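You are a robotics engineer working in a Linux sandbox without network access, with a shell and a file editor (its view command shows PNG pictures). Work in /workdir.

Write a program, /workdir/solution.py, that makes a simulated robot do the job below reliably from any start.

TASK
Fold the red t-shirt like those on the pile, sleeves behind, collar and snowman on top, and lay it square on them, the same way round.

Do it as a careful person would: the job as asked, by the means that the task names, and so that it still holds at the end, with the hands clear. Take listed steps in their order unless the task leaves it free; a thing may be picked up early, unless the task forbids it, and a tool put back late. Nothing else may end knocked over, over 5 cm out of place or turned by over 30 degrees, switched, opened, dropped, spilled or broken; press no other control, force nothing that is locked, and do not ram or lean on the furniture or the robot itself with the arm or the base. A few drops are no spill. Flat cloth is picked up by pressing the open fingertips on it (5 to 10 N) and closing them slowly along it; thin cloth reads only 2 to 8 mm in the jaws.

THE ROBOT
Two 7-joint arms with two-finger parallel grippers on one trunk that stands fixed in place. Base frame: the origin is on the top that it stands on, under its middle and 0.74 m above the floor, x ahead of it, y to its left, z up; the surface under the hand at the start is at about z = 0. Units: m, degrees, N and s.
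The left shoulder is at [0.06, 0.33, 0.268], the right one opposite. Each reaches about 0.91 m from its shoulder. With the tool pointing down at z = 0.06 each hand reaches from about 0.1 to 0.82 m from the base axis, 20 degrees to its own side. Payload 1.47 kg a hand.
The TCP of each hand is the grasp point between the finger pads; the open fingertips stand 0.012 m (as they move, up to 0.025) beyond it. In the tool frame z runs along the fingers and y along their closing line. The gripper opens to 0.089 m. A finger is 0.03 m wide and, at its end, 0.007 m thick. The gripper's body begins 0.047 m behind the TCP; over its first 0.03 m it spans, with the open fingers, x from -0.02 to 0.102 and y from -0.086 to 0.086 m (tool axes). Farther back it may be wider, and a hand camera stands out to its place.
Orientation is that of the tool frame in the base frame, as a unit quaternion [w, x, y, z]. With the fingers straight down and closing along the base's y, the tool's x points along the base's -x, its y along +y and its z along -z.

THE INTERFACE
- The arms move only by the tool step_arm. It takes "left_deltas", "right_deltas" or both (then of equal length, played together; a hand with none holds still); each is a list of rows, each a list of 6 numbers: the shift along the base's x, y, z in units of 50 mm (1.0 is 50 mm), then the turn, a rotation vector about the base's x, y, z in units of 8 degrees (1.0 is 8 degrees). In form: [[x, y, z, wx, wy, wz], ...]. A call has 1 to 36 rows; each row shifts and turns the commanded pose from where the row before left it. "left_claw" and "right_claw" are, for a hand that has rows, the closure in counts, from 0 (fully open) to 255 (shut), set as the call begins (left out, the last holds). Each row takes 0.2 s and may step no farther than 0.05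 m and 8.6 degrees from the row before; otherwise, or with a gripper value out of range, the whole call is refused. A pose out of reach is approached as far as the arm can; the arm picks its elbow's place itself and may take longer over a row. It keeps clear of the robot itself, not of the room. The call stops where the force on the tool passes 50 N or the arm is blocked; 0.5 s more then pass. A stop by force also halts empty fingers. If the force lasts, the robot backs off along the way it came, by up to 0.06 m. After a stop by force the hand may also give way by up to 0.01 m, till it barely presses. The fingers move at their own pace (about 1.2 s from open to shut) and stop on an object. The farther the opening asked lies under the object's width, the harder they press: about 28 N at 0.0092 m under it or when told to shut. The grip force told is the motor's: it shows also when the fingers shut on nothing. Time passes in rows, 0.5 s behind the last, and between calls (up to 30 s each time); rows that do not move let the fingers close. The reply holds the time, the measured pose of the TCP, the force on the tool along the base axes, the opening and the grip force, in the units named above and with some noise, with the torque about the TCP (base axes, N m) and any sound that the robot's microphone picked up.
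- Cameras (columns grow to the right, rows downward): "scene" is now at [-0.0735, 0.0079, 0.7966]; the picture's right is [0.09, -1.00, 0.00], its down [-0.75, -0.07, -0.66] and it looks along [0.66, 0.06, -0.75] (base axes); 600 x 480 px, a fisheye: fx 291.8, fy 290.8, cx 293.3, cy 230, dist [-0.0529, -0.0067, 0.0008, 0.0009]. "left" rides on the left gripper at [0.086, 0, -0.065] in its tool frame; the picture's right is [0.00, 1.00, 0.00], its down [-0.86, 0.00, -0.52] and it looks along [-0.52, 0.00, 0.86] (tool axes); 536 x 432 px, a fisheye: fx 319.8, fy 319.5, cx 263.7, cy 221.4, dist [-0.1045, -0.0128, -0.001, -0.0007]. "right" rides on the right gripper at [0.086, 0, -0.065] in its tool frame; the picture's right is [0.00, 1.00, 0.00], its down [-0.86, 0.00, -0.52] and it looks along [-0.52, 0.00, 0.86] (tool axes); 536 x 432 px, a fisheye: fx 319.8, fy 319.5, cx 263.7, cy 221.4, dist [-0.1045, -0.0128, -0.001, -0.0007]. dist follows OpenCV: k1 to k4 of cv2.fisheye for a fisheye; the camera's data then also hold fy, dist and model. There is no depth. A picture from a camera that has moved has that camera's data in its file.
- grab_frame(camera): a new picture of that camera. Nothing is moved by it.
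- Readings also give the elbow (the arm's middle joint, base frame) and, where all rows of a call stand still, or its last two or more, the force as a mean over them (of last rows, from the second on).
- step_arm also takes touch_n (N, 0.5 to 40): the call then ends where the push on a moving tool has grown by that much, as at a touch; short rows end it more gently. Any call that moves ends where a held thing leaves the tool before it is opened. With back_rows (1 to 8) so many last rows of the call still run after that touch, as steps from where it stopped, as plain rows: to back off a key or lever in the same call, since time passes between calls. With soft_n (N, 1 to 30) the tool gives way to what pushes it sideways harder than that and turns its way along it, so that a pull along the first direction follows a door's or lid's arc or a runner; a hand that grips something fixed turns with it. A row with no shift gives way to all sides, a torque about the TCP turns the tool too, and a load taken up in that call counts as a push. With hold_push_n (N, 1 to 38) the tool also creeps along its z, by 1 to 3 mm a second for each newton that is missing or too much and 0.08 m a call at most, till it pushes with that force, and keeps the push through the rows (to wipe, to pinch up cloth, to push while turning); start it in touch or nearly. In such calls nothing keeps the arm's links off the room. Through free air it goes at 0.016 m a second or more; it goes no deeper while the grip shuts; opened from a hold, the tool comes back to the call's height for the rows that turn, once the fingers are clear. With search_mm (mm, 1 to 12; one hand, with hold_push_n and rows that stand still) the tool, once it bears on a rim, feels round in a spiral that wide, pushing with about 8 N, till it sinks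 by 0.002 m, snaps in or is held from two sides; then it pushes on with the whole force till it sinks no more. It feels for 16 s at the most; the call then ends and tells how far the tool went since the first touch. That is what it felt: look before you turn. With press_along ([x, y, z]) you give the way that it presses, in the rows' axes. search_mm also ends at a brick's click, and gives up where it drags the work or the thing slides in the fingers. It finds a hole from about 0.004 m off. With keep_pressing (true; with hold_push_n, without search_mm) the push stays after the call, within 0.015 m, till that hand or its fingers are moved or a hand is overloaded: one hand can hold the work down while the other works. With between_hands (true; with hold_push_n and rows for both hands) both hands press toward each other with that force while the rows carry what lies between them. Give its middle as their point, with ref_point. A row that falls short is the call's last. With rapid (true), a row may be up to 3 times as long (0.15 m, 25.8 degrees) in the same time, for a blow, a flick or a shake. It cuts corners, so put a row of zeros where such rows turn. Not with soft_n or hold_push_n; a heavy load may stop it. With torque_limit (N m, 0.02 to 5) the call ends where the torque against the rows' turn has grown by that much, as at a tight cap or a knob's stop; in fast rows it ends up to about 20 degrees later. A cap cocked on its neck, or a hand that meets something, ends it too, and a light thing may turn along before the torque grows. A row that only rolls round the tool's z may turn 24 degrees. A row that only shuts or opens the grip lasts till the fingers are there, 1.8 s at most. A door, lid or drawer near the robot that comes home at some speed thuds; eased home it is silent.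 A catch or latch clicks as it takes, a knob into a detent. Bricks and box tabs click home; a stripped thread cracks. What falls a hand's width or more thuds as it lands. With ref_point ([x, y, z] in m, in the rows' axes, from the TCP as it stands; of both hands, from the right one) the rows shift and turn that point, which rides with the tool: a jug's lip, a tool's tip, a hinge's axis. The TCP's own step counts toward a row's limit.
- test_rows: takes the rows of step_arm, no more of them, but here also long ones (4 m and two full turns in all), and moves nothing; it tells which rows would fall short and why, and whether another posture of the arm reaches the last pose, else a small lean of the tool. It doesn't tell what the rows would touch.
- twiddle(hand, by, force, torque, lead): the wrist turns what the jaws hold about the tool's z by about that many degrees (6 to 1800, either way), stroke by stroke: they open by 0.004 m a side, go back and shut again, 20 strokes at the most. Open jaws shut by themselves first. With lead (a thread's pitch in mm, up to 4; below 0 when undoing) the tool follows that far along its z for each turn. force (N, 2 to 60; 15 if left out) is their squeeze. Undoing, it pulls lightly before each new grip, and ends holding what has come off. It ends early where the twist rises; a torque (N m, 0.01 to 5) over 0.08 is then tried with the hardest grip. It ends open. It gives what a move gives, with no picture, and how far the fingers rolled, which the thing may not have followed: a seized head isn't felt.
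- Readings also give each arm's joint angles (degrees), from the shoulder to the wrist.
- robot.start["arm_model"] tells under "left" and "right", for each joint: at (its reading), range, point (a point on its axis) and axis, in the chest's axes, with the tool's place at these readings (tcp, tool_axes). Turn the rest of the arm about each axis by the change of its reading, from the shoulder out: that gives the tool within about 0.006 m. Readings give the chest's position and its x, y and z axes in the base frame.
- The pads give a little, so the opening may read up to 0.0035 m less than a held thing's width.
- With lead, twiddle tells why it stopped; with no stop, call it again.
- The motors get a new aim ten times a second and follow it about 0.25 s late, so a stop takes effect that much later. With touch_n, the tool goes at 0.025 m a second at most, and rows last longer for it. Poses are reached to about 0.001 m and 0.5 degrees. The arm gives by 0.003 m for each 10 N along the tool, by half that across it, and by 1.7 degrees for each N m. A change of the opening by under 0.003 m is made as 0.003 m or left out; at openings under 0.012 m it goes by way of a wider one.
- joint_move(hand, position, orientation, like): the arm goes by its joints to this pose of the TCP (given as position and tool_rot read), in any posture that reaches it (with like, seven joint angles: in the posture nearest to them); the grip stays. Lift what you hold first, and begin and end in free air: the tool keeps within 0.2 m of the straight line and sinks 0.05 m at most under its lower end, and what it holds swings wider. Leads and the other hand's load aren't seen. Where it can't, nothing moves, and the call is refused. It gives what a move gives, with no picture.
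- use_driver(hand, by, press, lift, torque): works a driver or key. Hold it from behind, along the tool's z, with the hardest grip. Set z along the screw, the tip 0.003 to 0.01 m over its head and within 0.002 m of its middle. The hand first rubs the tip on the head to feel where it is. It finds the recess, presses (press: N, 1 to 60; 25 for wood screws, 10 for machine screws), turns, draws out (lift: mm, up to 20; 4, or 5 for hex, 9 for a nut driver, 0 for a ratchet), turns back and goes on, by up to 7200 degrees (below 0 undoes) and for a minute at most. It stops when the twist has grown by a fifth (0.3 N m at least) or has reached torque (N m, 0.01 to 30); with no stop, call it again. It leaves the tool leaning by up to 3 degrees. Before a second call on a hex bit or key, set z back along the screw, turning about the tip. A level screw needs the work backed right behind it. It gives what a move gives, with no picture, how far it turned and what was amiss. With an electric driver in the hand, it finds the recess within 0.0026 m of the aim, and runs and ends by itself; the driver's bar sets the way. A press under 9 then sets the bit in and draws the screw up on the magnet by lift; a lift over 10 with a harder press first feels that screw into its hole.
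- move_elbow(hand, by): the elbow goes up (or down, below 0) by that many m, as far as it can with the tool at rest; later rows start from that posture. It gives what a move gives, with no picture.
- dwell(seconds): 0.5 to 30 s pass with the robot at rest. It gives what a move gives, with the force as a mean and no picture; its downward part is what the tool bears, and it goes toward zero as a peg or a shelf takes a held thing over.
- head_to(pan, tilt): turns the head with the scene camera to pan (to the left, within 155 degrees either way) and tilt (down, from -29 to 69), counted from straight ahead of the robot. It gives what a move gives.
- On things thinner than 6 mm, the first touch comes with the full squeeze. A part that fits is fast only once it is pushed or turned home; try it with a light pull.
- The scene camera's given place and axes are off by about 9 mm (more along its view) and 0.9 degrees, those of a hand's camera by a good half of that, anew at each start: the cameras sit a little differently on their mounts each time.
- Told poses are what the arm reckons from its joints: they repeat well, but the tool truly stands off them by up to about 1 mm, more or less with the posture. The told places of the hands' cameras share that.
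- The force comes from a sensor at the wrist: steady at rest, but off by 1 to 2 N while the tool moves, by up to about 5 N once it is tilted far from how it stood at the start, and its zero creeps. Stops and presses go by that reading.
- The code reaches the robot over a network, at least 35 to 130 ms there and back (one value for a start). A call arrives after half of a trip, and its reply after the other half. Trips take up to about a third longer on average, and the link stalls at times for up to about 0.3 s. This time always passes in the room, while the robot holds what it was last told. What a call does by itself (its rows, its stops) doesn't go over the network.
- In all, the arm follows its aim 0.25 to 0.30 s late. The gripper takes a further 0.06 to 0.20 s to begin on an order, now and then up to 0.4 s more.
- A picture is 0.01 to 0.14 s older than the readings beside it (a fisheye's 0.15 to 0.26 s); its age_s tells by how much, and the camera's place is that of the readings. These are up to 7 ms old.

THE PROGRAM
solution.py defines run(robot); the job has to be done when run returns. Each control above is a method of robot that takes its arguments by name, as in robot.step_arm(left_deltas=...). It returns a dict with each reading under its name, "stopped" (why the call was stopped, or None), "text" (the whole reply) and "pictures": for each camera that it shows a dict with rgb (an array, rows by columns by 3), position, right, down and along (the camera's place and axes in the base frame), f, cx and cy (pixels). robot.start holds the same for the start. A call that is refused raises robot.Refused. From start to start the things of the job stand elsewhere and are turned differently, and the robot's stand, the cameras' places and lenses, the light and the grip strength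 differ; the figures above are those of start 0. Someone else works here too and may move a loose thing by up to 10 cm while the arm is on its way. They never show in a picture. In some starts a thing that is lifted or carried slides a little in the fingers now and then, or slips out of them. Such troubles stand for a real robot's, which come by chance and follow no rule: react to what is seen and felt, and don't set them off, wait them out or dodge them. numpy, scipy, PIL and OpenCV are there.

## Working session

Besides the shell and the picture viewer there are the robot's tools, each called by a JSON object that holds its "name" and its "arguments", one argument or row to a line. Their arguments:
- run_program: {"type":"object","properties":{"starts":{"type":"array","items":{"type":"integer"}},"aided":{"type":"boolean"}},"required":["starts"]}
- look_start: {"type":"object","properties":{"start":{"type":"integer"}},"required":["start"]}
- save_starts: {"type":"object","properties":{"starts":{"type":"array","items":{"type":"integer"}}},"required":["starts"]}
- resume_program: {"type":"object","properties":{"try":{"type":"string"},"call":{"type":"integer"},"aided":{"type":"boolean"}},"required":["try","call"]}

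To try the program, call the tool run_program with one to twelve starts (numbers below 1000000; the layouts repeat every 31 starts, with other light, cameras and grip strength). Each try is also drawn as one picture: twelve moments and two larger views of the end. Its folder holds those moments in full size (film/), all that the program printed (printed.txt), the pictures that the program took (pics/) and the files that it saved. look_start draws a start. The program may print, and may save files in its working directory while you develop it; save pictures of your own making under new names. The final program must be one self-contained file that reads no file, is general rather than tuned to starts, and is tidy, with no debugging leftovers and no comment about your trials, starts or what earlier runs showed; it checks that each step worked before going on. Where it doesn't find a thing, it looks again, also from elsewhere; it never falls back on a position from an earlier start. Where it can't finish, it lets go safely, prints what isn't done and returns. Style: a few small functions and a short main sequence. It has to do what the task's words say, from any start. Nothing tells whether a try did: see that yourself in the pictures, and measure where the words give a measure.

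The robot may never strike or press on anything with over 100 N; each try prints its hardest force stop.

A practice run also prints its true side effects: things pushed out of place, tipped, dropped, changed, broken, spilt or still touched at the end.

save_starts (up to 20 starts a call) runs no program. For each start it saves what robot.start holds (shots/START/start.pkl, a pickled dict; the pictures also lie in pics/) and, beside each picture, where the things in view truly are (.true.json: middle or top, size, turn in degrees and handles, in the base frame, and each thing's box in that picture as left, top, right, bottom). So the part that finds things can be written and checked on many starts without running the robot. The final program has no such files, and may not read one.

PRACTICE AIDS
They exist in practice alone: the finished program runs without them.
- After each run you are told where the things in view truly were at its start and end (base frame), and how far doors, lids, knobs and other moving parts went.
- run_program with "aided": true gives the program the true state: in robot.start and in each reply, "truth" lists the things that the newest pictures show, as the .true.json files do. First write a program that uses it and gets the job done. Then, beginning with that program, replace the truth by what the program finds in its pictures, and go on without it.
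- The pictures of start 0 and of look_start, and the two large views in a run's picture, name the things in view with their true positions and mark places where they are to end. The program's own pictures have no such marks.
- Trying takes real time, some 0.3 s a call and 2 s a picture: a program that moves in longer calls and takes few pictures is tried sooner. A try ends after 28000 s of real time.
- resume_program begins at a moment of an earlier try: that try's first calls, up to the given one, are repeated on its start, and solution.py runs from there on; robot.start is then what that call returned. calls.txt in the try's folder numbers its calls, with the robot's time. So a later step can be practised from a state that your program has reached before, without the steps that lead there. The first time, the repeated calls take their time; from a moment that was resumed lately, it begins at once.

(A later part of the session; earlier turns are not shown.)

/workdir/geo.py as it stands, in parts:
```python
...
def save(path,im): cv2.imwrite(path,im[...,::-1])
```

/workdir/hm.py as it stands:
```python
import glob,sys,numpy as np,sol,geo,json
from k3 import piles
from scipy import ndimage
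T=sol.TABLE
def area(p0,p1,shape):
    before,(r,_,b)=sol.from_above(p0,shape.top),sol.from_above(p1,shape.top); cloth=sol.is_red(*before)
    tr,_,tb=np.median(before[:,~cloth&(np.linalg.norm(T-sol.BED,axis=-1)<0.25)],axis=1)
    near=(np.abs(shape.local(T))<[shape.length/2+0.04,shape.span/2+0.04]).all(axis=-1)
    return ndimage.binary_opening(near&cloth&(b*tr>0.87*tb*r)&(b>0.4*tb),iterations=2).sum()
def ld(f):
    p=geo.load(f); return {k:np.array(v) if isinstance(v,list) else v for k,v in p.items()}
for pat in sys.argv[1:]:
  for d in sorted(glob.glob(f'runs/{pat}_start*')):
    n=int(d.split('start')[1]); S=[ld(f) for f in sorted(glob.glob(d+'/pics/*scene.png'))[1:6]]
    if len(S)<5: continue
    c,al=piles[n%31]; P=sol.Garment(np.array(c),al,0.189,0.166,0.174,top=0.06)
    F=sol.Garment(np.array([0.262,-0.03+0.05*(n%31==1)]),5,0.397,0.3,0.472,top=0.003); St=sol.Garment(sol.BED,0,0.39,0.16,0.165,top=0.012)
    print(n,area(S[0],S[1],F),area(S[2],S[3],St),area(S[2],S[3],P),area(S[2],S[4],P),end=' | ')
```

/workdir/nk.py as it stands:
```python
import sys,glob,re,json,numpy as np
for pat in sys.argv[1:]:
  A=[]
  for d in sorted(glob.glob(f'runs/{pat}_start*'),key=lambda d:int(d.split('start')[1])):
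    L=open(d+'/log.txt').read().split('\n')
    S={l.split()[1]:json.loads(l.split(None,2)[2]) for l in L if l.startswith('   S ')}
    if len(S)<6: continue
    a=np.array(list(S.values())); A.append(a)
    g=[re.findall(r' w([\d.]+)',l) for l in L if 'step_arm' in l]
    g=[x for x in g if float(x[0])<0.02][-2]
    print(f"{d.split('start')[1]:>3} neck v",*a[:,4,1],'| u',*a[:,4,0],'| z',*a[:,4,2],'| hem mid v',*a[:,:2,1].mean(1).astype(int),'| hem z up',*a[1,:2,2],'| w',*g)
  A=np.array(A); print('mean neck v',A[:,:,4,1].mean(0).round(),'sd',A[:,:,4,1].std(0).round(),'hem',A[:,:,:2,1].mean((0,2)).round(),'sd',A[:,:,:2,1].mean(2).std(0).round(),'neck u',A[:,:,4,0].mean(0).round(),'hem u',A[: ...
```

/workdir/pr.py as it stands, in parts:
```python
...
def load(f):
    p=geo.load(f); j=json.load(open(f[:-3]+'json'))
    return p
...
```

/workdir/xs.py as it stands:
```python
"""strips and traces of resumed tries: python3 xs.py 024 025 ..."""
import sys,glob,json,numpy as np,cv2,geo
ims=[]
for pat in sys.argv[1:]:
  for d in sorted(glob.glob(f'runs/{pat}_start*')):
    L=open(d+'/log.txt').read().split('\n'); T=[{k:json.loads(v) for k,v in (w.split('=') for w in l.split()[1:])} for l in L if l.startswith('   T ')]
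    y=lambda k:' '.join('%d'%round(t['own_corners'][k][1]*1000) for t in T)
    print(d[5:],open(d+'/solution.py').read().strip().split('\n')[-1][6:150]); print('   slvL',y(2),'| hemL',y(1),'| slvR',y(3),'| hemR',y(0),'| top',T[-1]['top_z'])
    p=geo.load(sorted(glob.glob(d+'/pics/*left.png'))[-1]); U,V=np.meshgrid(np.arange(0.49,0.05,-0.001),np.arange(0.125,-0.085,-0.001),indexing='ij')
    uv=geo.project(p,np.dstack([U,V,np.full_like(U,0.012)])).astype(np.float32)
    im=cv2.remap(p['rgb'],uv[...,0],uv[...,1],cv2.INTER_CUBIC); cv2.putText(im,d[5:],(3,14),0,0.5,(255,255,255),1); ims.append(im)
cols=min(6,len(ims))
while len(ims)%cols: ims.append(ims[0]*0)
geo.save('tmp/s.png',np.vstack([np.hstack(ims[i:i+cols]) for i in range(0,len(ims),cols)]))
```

View /workdir/tmp/e3.png

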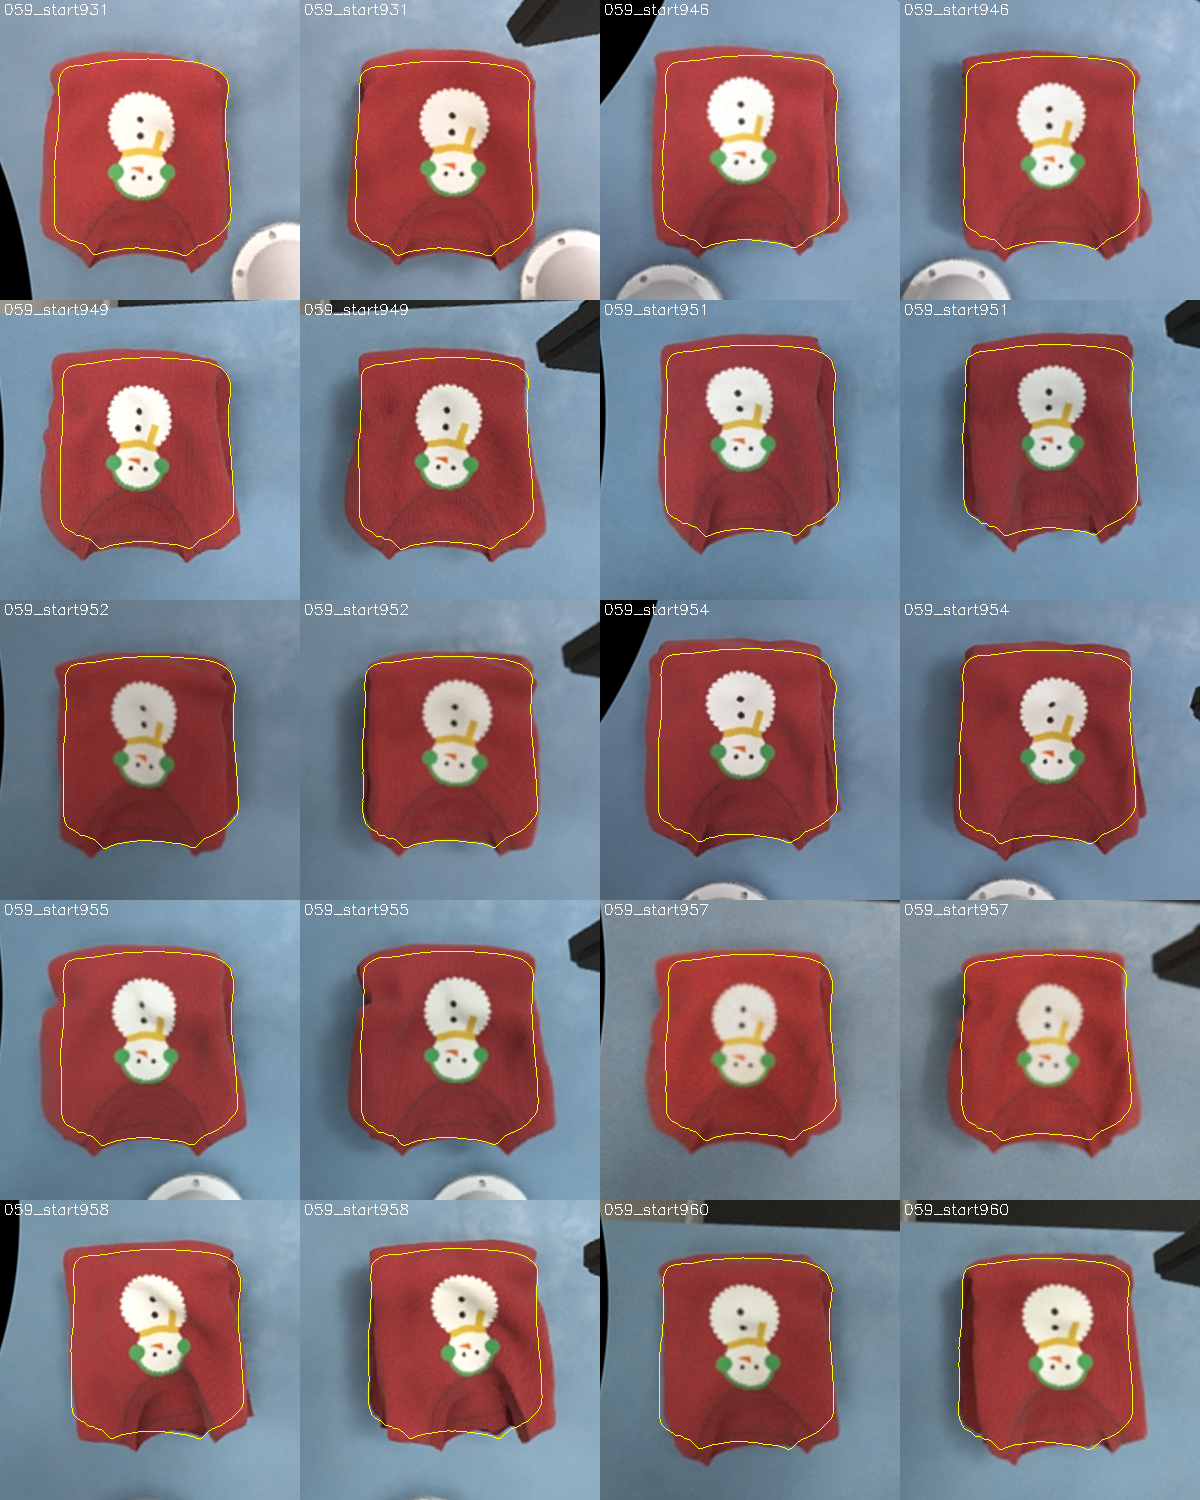

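```bash
cd /workdir && cat runs/059_start958/calls.txt | cut -c1-150 | sed -n 55,95p; python3 - <<'E'
import glob,cv2,numpy as np,geo,sol
ims=[]
for d in sorted(glob.glob('runs/059_start*')):
    fs=sorted(glob.glob(d+'/pics/*left.png'))
    p=geo.load(fs[-3]); im=geo.top(p,0.012,x=(0.03,0.52),y=(-0.13,0.15))
    cv2.putText(im,d[-3:],(3,14),0,0.5,(255,255,255),1); ims.append(im[:490,:280])
geo.save('tmp/strips.png',np.vstack([np.hstack(ims[:5]),np.hstack(ims[5:])]))
E
cat bp.sh build.py cfg.py | head -80
```

```text
55 94.4 s step_arm
56 96.0 s step_arm
57 101.0 s step_arm
58 101.1 s grab_frame
59 103.2 s step_arm
60 107.8 s step_arm
61 109.0 s step_arm
62 111.2 s step_arm
63 114.5 s step_arm
64 117.2 s joint_move
65 119.2 s joint_move
66 121.0 s step_arm
67 122.4 s joint_move
68 123.5 s dwell
69 123.5 s grab_frame
70 124.8 s joint_move
71 125.8 s dwell
72 125.9 s grab_frame
cat sol.py harness.py e_pat.py > solution.py; echo "Q=dict($1)" >> solution.py
import sys,pickle,glob,os
keys={tuple(pickle.load(open(f,'rb'))['head pan, tilt']):int(f.split('/')[1]) for f in glob.glob('shots/*/start.pkl')}
cfg=open('cfg.py').read()
open('solution.py','w').write(open('sol.py').read()+open('harness.py').read()+f'KEYS={keys}\n'+cfg)
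compile(open('solution.py').read(),'s','exec')
COMMON=dict()
VARIANTS={}
TRACE=['nearest','measure_pile']
```

View /workdir/tmp/strips.png

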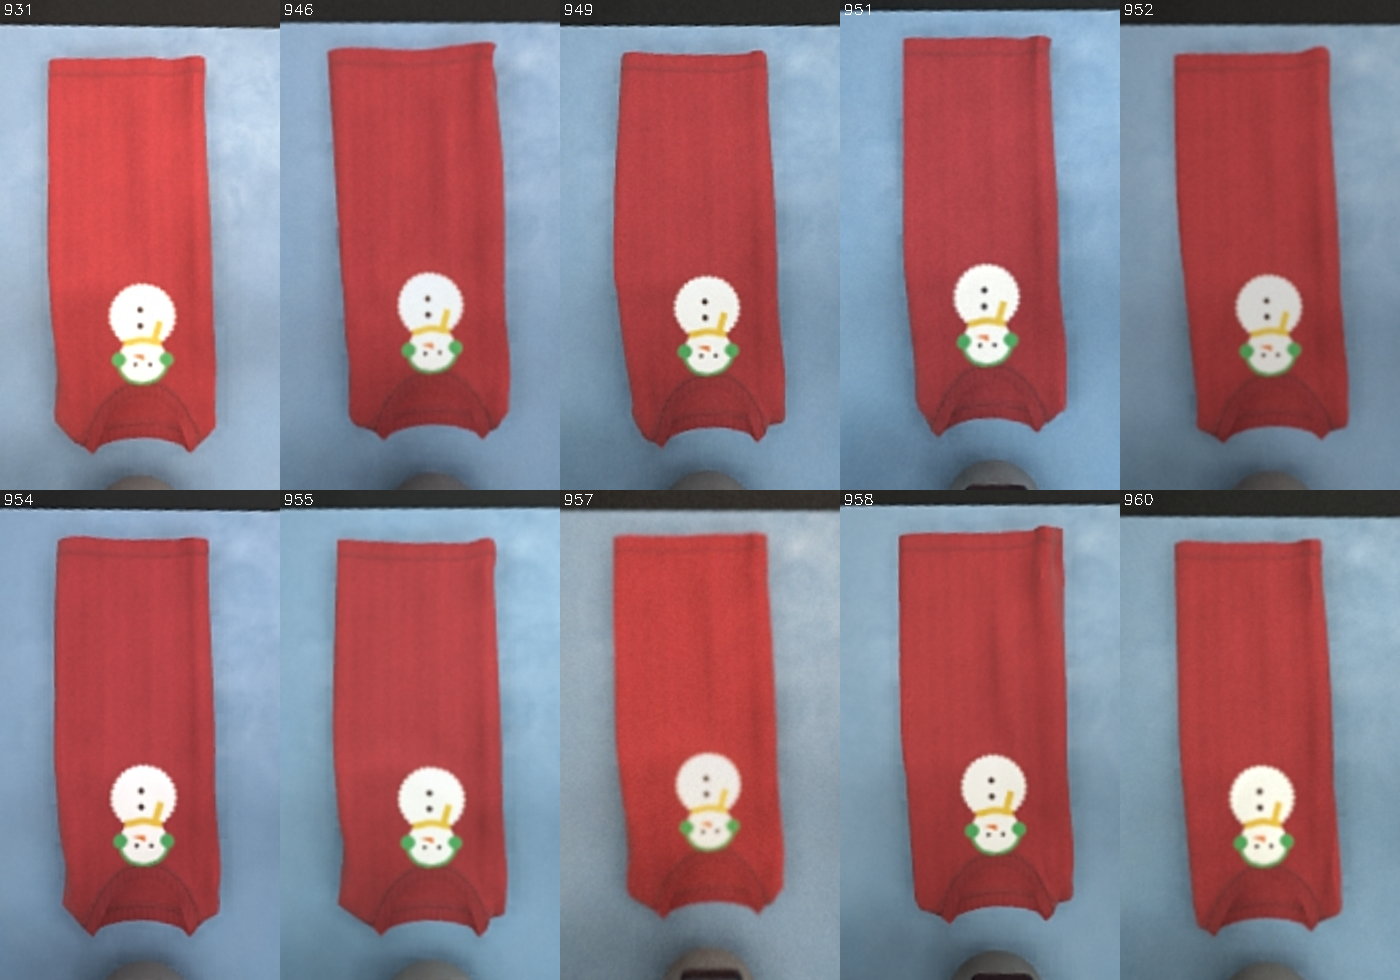

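```bash
cd /workdir && python3 ev3.py 057 && cp tmp/e3.png tmp/e3a.png && python3 ev3.py 058 && cp tmp/e3.png tmp/e3b.png
```

```text
057_start125 | from right: [11  1  0 12] | from left: [ 3  6  5 10] pile [82 87 97 91]
057_start127 | from right: [9 0 5 7] | from left: [ 0 -1  6  7] pile [80 93 93 97]
057_start133 | from right: [12  1 11 11] | from left: [ 3 11 10 13] pile [84 90 99 91]
057_start134 | from right: [ 4  0  6 14] | from left: [-1  8  9 10] pile [ 93  82 105  88]
057_start137 | from right: [18  1  8  9] | from left: [11  6  7  9] pile [80 93 98 93]
057_start139 | from right: [3 0 9 7] | from left: [-2  0  8  8] pile [85 86 92 95]
057_start140 | from right: [ 6  0 13 13] | from left: [-2  3  7 16] pile [ 91  89 103  92]
057_start144 | from right: [13 -2  6  8] | from left: [9 4 5 9] pile [ 85  90 105  84]
057_start147 | from right: [12  1  8 11] | from left: [ 4  5  9 10] pile [81 91 93 96]
057_start148 | from right: [15  7  7 10] | from left: [ 6 15  5 13] pile [89 89 96 97]
057_start150 | from right: [ 1  3  1 18] | from left: [ 0  9  4 14] pile [82 85 97 89]
057_start153 | from right: [17  1  9 11] | from left: [11  0  8 11] pile [ 82  87  81 104]
058_start310 | from right: [ 6  1  8 19] | from left: [-1  4 10 16] pile [84 90 95 97]
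058_start343 | from right: [16  0 10 10] | from left: [ 6  0 11  6] pile [84 89 97 93]
058_start376 | from right: [28 -2  8  7] | from left: [18  7  8  6] pile [84 90 92 98]
058_start408 | from right: [ 3  5  4 12] | from left: [0 9 9 7] pile [ 83  88 101  88]
058_start440 | from right: [ 8  0  0 11] | from left: [-2  5  0 11] pile [96 78 97 94]
058_start472 | from right: [11  4  2 16] | from left: [ 6 11  4 15] pile [87 89 97 98]
058_start504 | from right: [ 5  0  5 12] | from left: [-1  5  6 11] pile [85 87 95 93]
058_start538 | from right: [ 1  3  8 17] | from left: [-2  6  8 14] pile [ 92  84  89 104]
058_start570 | from right: [ 7  1  3 13] | from left: [-1 12  2 13] pile [77 93 96 91]
058_start603 | from right: [ 4 -1  7  7] | from left: [-1  4  7  8] pile [ 89  89 101  92]
058_start637 | from right: [15  2 -1 13] | from left: [ 6 11  2 11] pile [101  78  95 103]
058_start669 | from right: [21  0  4 16] | from left: [16  4  5 15] pile [83 87 94 95]
```

View /workdir/tmp/e3a.png

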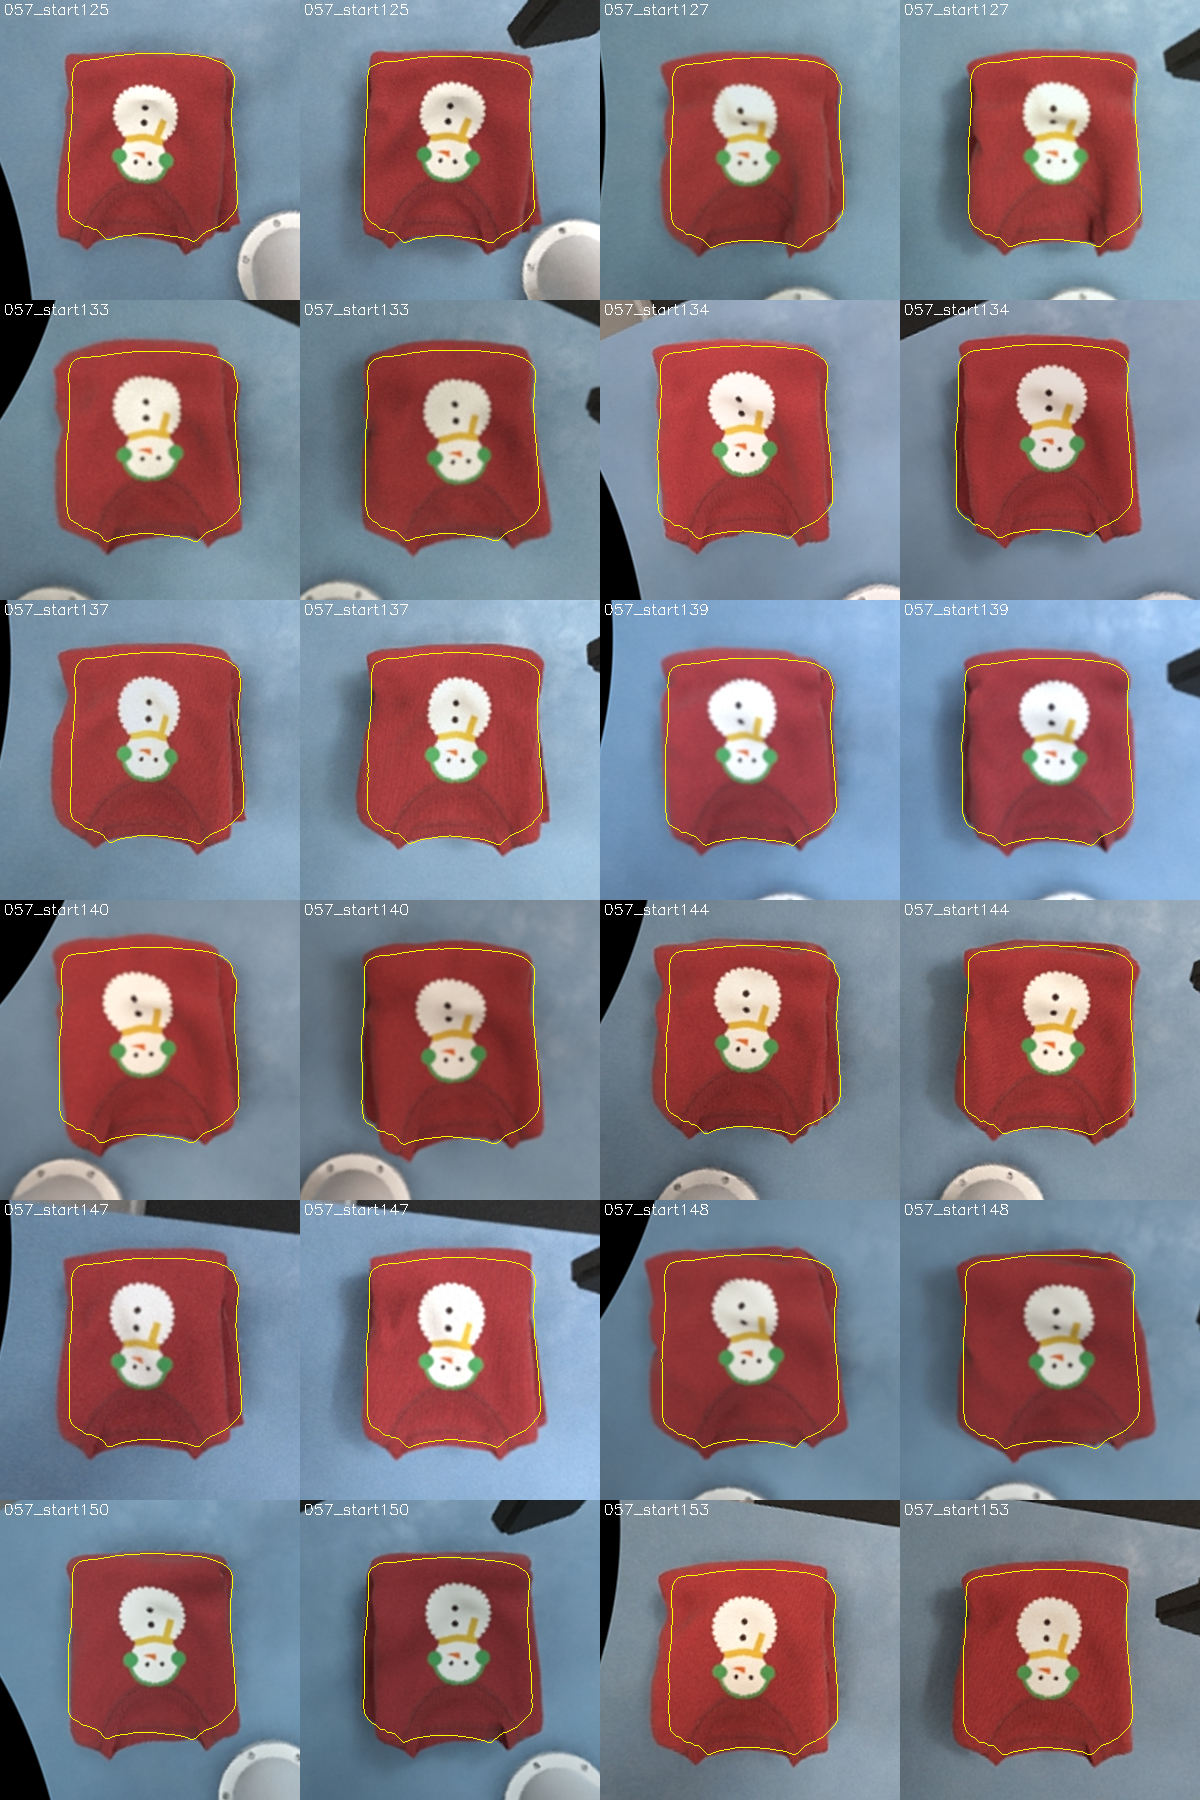

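View /workdir/tmp/e3b.png

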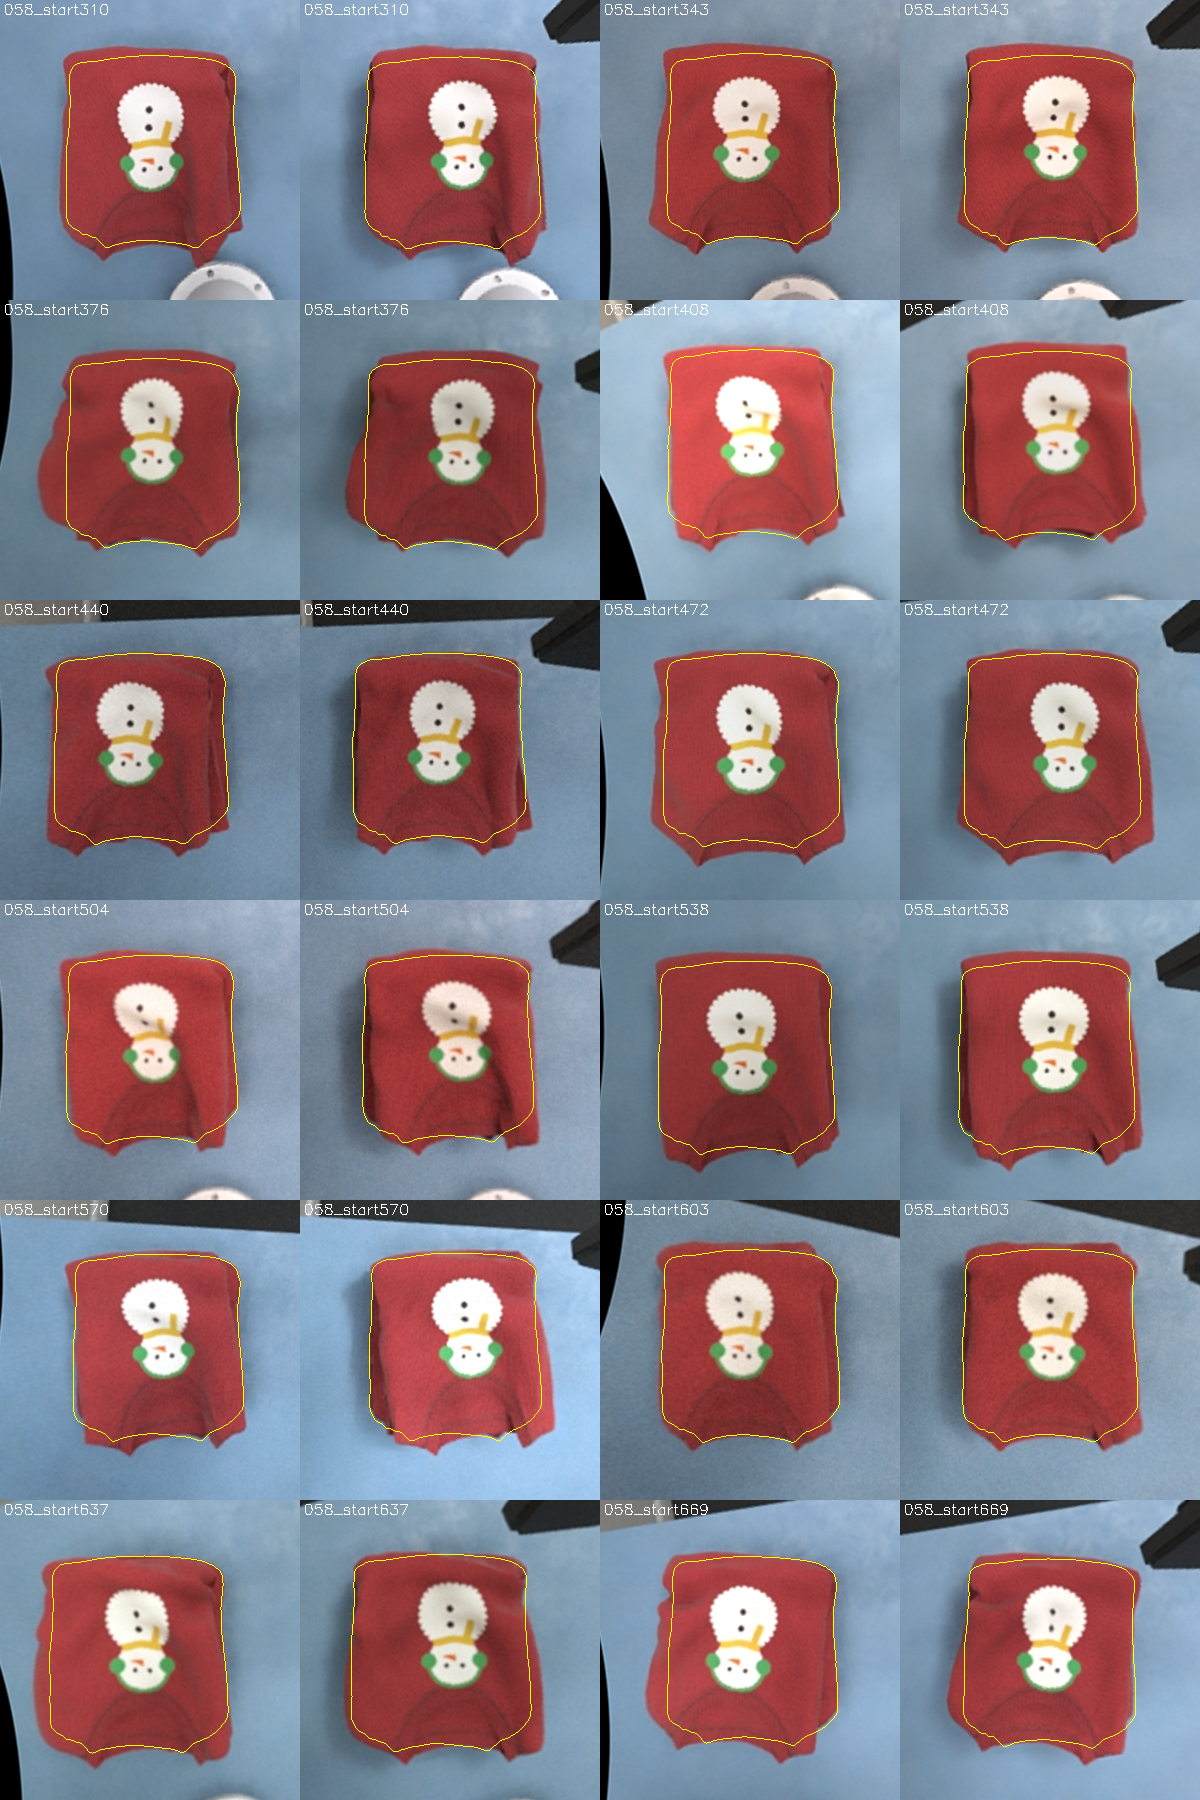

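```bash
cd /workdir && ls -lt --time-style=+%H:%M *.py *.sh | awk '{print $5,$6,$7}' | tr '\n' ';'; echo; for f in gw.py gf.py nk.py tk.py ts.py hm.py xs.py; do echo "== $f"; head -3 $f | cut -c1-220; done; cat harness.py; cat e_pat.py; ls runs | cut -d_ -f1 | uniq -c | awk '{printf "%s:%s ",$2,$1}'
```

```text
1389 05:25 ev3.py;3390 05:05 ev2.py;22354 04:17 solution.py;22354 04:17 sol_v9.py;59 04:16 cfg.py;5175 04:16 harness.py;22354 04:16 sol.py;1477 04:14 ps.py;889 03:49 nk.py;2292 03:30 dry.py;22375 03:05 sol_v8.py;22127 02:02 sol_v7.py;79 01:40 bp.sh;931 01:40 e_pat.py;1569 01:15 cor.py;5044 00:37 mock.py;21776 00:26 sol_v6.py;22309 00:01 sol_v5.py;1013 23:27 fp.py;644 23:21 e_d.py;2811 23:04 pr.py;802 23:03 st.py;480 22:33 mo.py;1120 22:25 exp.py;537 22:23 bx.sh;919 22:17 strips.py;1034 22:17 gw.py;21667 22:00 sol_v4.py;1111 21:40 hm.py;22019 21:39 sol_v3.py;1010 21:22 e_b.py;391 20:56 e_c.py;1103 20:56 xs.py;390 20:44 sv.py;890 20:39 e_a.py;1399 20:38 uv.py;1603 20:07 col.py;16828 19:36 sol_v2.py;661 19:33 mont.py;748 19:32 tk.py;1100 18:52 gf.py;443 18:32 side.sh;2619 18:21 ev.py;14831 18:18 sol_v1.py;950 18:15 ts.py;631 17:30 k7.py;698 17:29 k6.py;583 17:29 v2.py;318 17:29 build.py;1061 17:26 v1.py;643 17:24 k5.py;525 17:12 k4.py;1559 17:12 e5.py;4159 17:12 lib.py;1026 17:06 e4.py;1701 17:03 k3.py;956 16:58 e3.py;590 16:56 e2.py;1008 16:56 k2.py;1745 16:55 kin.py;920 16:50 e1.py;42 16:50 mk.sh;1399 16:49 geo.py;
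== gw.py
import sys,glob,re
for pat in sys.argv[1:]:
  for d in sorted(glob.glob(f'runs/{pat}_start*'),key=lambda d:int(d.split('start')[1])):
== gf.py
import sys,glob,re,json
for pat in sys.argv[1:]:
  for d in sorted(glob.glob(f'runs/{pat}_start*'),key=lambda d:int(d.split('start')[1])):
== nk.py
import sys,glob,re,json,numpy as np
for pat in sys.argv[1:]:
  A=[]
== tk.py
import sys,glob,re,json,numpy as np
rows=[]
for pat in sys.argv[1:]:
== ts.py
import sys,glob,re,json,numpy as np
for d in sorted(glob.glob(f'runs/{sys.argv[1]}_start*'),key=lambda d:int(d.split('start')[1])):
    L=open(d+'/log.txt').read().split('\n'); st=[i for i,l in enumerate(L) if 'top=0.012' in l]
== hm.py
import glob,sys,numpy as np,sol,geo,json
from k3 import piles
from scipy import ndimage
== xs.py
"""strips and traces of resumed tries: python3 xs.py 024 025 ..."""
import sys,glob,json,numpy as np,cv2,geo
ims=[]


# ================= development harness =================
import time as _time
def log(*a):
    with open('log.txt','a') as f: print(*a,file=f)
def _fmt(g):
    return f"c={np.round(g.centre,3).tolist()} yaw={g.yaw:.1f} L={g.length:.3f} W={g.width:.3f} span={g.span:.3f} motif={np.round(g.local(g.motif),3).tolist()} top={g.top:.3f}"
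class _Spy:
    def __init__(s,r): s.r=r; s.start=r.start; s.Refused=r.Refused; s.n=0; s.snap=False; s.seen=set()
    def truth(s,l):
        for t in l.get('truth',[]):
            if t['name']=='red t-shirt': log('   T',*[f'{k}={t[k]}'.replace(', ',',') for k in t if k not in('name','box','lies_open')])
        f=[t for t in l.get('truth',[]) if t['name'].startswith('folded') and t['centre'][2]>0.045]
        if f and getattr(s,'pl',None)!=f[0]['centre']: s.pl=f[0]['centre']; log('   PILE',[f[0]['centre'][:2],f[0]['yaw']-90])
    def __getattr__(s,name):
        def f(**k):
            s.n+=1
            try: l=getattr(s.r,name)(**k)
            except s.Refused as e: log(s.n,name,'REFUSED',e); raise
            if name=='test_rows': log(s.n,name,l['text']); return l
            if name not in('grab_frame','dwell'):
                log(s.n,name,'t=%.1f'%l['time'],l['stopped'] or '',*[f"| {h[0]} {np.round(l[h+'_position'],3).tolist()} Fx{l[h+'_force'][0]} Fz{l[h+'_force'][2]} w{l[h+'_gripper_width']} g{l[h+'_grip_force']} q{np.round(l[h+'_joint angles']).astype(int).tolist()}".replace(', ',',') for h in HANDS])
                for ln in l['text'].split('\n'):
                    if (':' not in ln or 'hardest' in ln or 'short' in ln or 'row' in ln) and ln not in s.seen: log('    !',ln); s.seen.add(ln)
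            if s.snap and name=='step_arm' and max(l[h+'_gripper_width'] for h in HANDS)<0.035:
                for c in s.snap: s.n+=1; m=s.r.grab_frame(camera=c)
                s.truth(m)
            return l
        return f
def _trace(name):
    f=globals()[name]
    def g(*a,**k):
        r=f(*a,**k)
        for x in (r if isinstance(r,(list,tuple)) else [r]):
            if isinstance(x,Garment) and x.motif is not None: log('  ',name,_fmt(x))
        if name=='parallax': log('   parallax',np.round(r,4))
        return r
    globals()[name]=g
_run=run
def run(robot):
    t=_time.time(); spy=_Spy(robot)
    key=tuple(robot.start['head pan, tilt'])
    v=dict(COMMON,**VARIANTS.get(KEYS.get(key),{})); log('variant',v)
    spy.snap=v.pop('snap',False)
    for k,x in v.items():
        if 'P' in globals() and k in P: P[k]=x
        else: globals()[k]=x
    crosswise.__defaults__=(0,CARRY_TILTS)
    for n in TRACE:
        if n in globals(): _trace(n)
    faults(globals().get('FAULT'))
    if 'truth' in robot.start: stages(spy)
    try: _run(spy)
    except Exception as e:
        import traceback; log(traceback.format_exc()); print('CRASH',repr(e)[:100]); return
    spy.truth(robot.grab_frame(camera='scene'))
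    log('real',round(_time.time()-t))

def after(spy):
    try:
        rig=Rig(spy); rig.now=spy.dwell(seconds=0.5)
        c=np.array(spy.pl[:2]); rig.swing('right',(np.r_[c+[0,-0.24],0.2],tool(90,55))); rig.move({'right':(np.r_[c+[0,-0.2],0.06],tool(90,60))}); rig.picture('right')
    except Exception as e: log('after',e)

def faults(kind):
    G=globals(); n=[0]
    def once(name,cond,act):
        f=G[name]
        def g(*a,**k):
            if not n[0] and cond(*a,**k): n[0]=1; log('FAULT',kind); return act(f,*a,**k)
            return f(*a,**k)
        G[name]=g
    if kind=='hover': once('has_moved',lambda rig,*a:bool(rig.trail),lambda *a:True)
    if kind=='strip': once('has_moved',lambda rig,sc,*a:len(a)==2,lambda *a:True)
    if kind=='flat': once('has_moved',lambda *a:True,lambda *a:True)
    def boom(*a,**k): raise Trouble('forced')
    if kind=='lift': once('lay_in_z',lambda *a:True,boom)
    if kind=='lift2': once('carry',lambda *a:True,boom)
    if kind=='late': once('lay_on_pile',lambda *a:True,boom)

def stages(spy):
    G=globals()
    def mark(rig,tag,g=None):
        t=[t for t in spy.r.grab_frame(camera='left')['truth'] if t['name']=='red t-shirt']
        if not t: return
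        t=t[0]
        if g is None:
            l,r=rig.pose('left'),rig.pose('right'); l=l[0]+l[1].apply([0,0,FINGERTIP]); r=r[0]+r[1].apply([0,0,FINGERTIP])
            g=Garment((l+r)[:2]/2,np.degrees(np.arctan2(*(l-r)[1::-1]))-90); g.centre=g.at(0,-0.0025)[:2]
        log('   S',tag,[[*np.round(1000*g.local(p)).astype(int).tolist(),round(1000*p[2])] for p in [*t['own_corners'],t['neck']]])
    f1,f2,f3,mv=G['lift_by_middle'],G['carry'],G['lay_on_pile'],Rig.move
    def lift(rig,scene,strip,pile): mark(rig,'strip',strip); f1(rig,scene,strip,pile)
    def carry(rig,scene,strip,pile):
        R=route(strip,pile); rig.move(R[0]); mark(rig,'up'); p=f2(rig,scene,strip,pile); mark(rig,'roll'); return p
    def lay(rig,pile):
        def move(s,*poses,**k):
            if len(poses)<4: return mv(s,*poses,**k)
            mv(s,*poses[:2],**k); mark(s,'a2',pile); mv(s,*poses[2:-1],**k); mark(s,'a4',pile); mv(s,poses[-1],**k)
        Rig.move=move; f3(rig,pile); Rig.move=mv; mark(rig,'end',pile)
    G['lift_by_middle'],G['carry'],G['lay_on_pile']=lift,carry,lay
def run(robot):
    spy=_Spy(robot); rig=Rig(spy); rig.now=robot.start
    pile=Garment(np.array(Q['c']),Q['yaw'],0.189,0.165,0.174,top=0.06)
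    def snap(tag):
        rig.swing("right", (np.array([0.36, -0.3, 0.27]), tool(0)))
        p=look_down(rig,pile.centre+[0.05,0.04],0.44,roll=20); s=nearest(p,0.075,pile.centre); print(tag,_fmt(s))
    rig.swing("left", (np.array([0.42, 0.2, 0.33]), tool(90)))
    park(rig)
    def P_(u,v,z): return {'right':by_tips(pile.at(u,v,pile.top+z),tool(pile.yaw+Q['head'],Q['tilt'],Q['roll']))}
    rig.swing("left", (np.array([0.45, 0.42, 0.33]), tool(90)))
    rig.swing('right',P_(Q['u'],-0.13,0.1)['right'])
    rig.move(P_(Q['u'],-0.125,Q['z']),claw=Q['claw'])
    rig.picture('right')
    rig.move(P_(Q['u'],Q['v'],Q['z']),step=0.008); print(rig.now['right_force'])
    rig.picture('right')
    rig.move(P_(Q['u'],-0.125,Q['z']+0.005),P_(Q['u'],-0.13,0.1),step=0.015)
    snap('after')
002:1 004:1 005:1 006:1 007:3 008:1 009:6 010:4 011:4 012:8 013:8 014:10 015:3 016:7 017:8 018:8 019:8 020:3 022:12 023:1 024:1 025:1 026:1 027:1 028:1 029:1 030:1 031:1 032:1 033:1 034:1 035:1 036:1 037:12 038:12 039:1 040:1 041:1 042:12 043:12 044:1 045:12 046:12 047:12 048:1 049:12 050:12 051:12 052:1 053:12 054:12 055:12 056:12 057:12 058:12 059:10 
```

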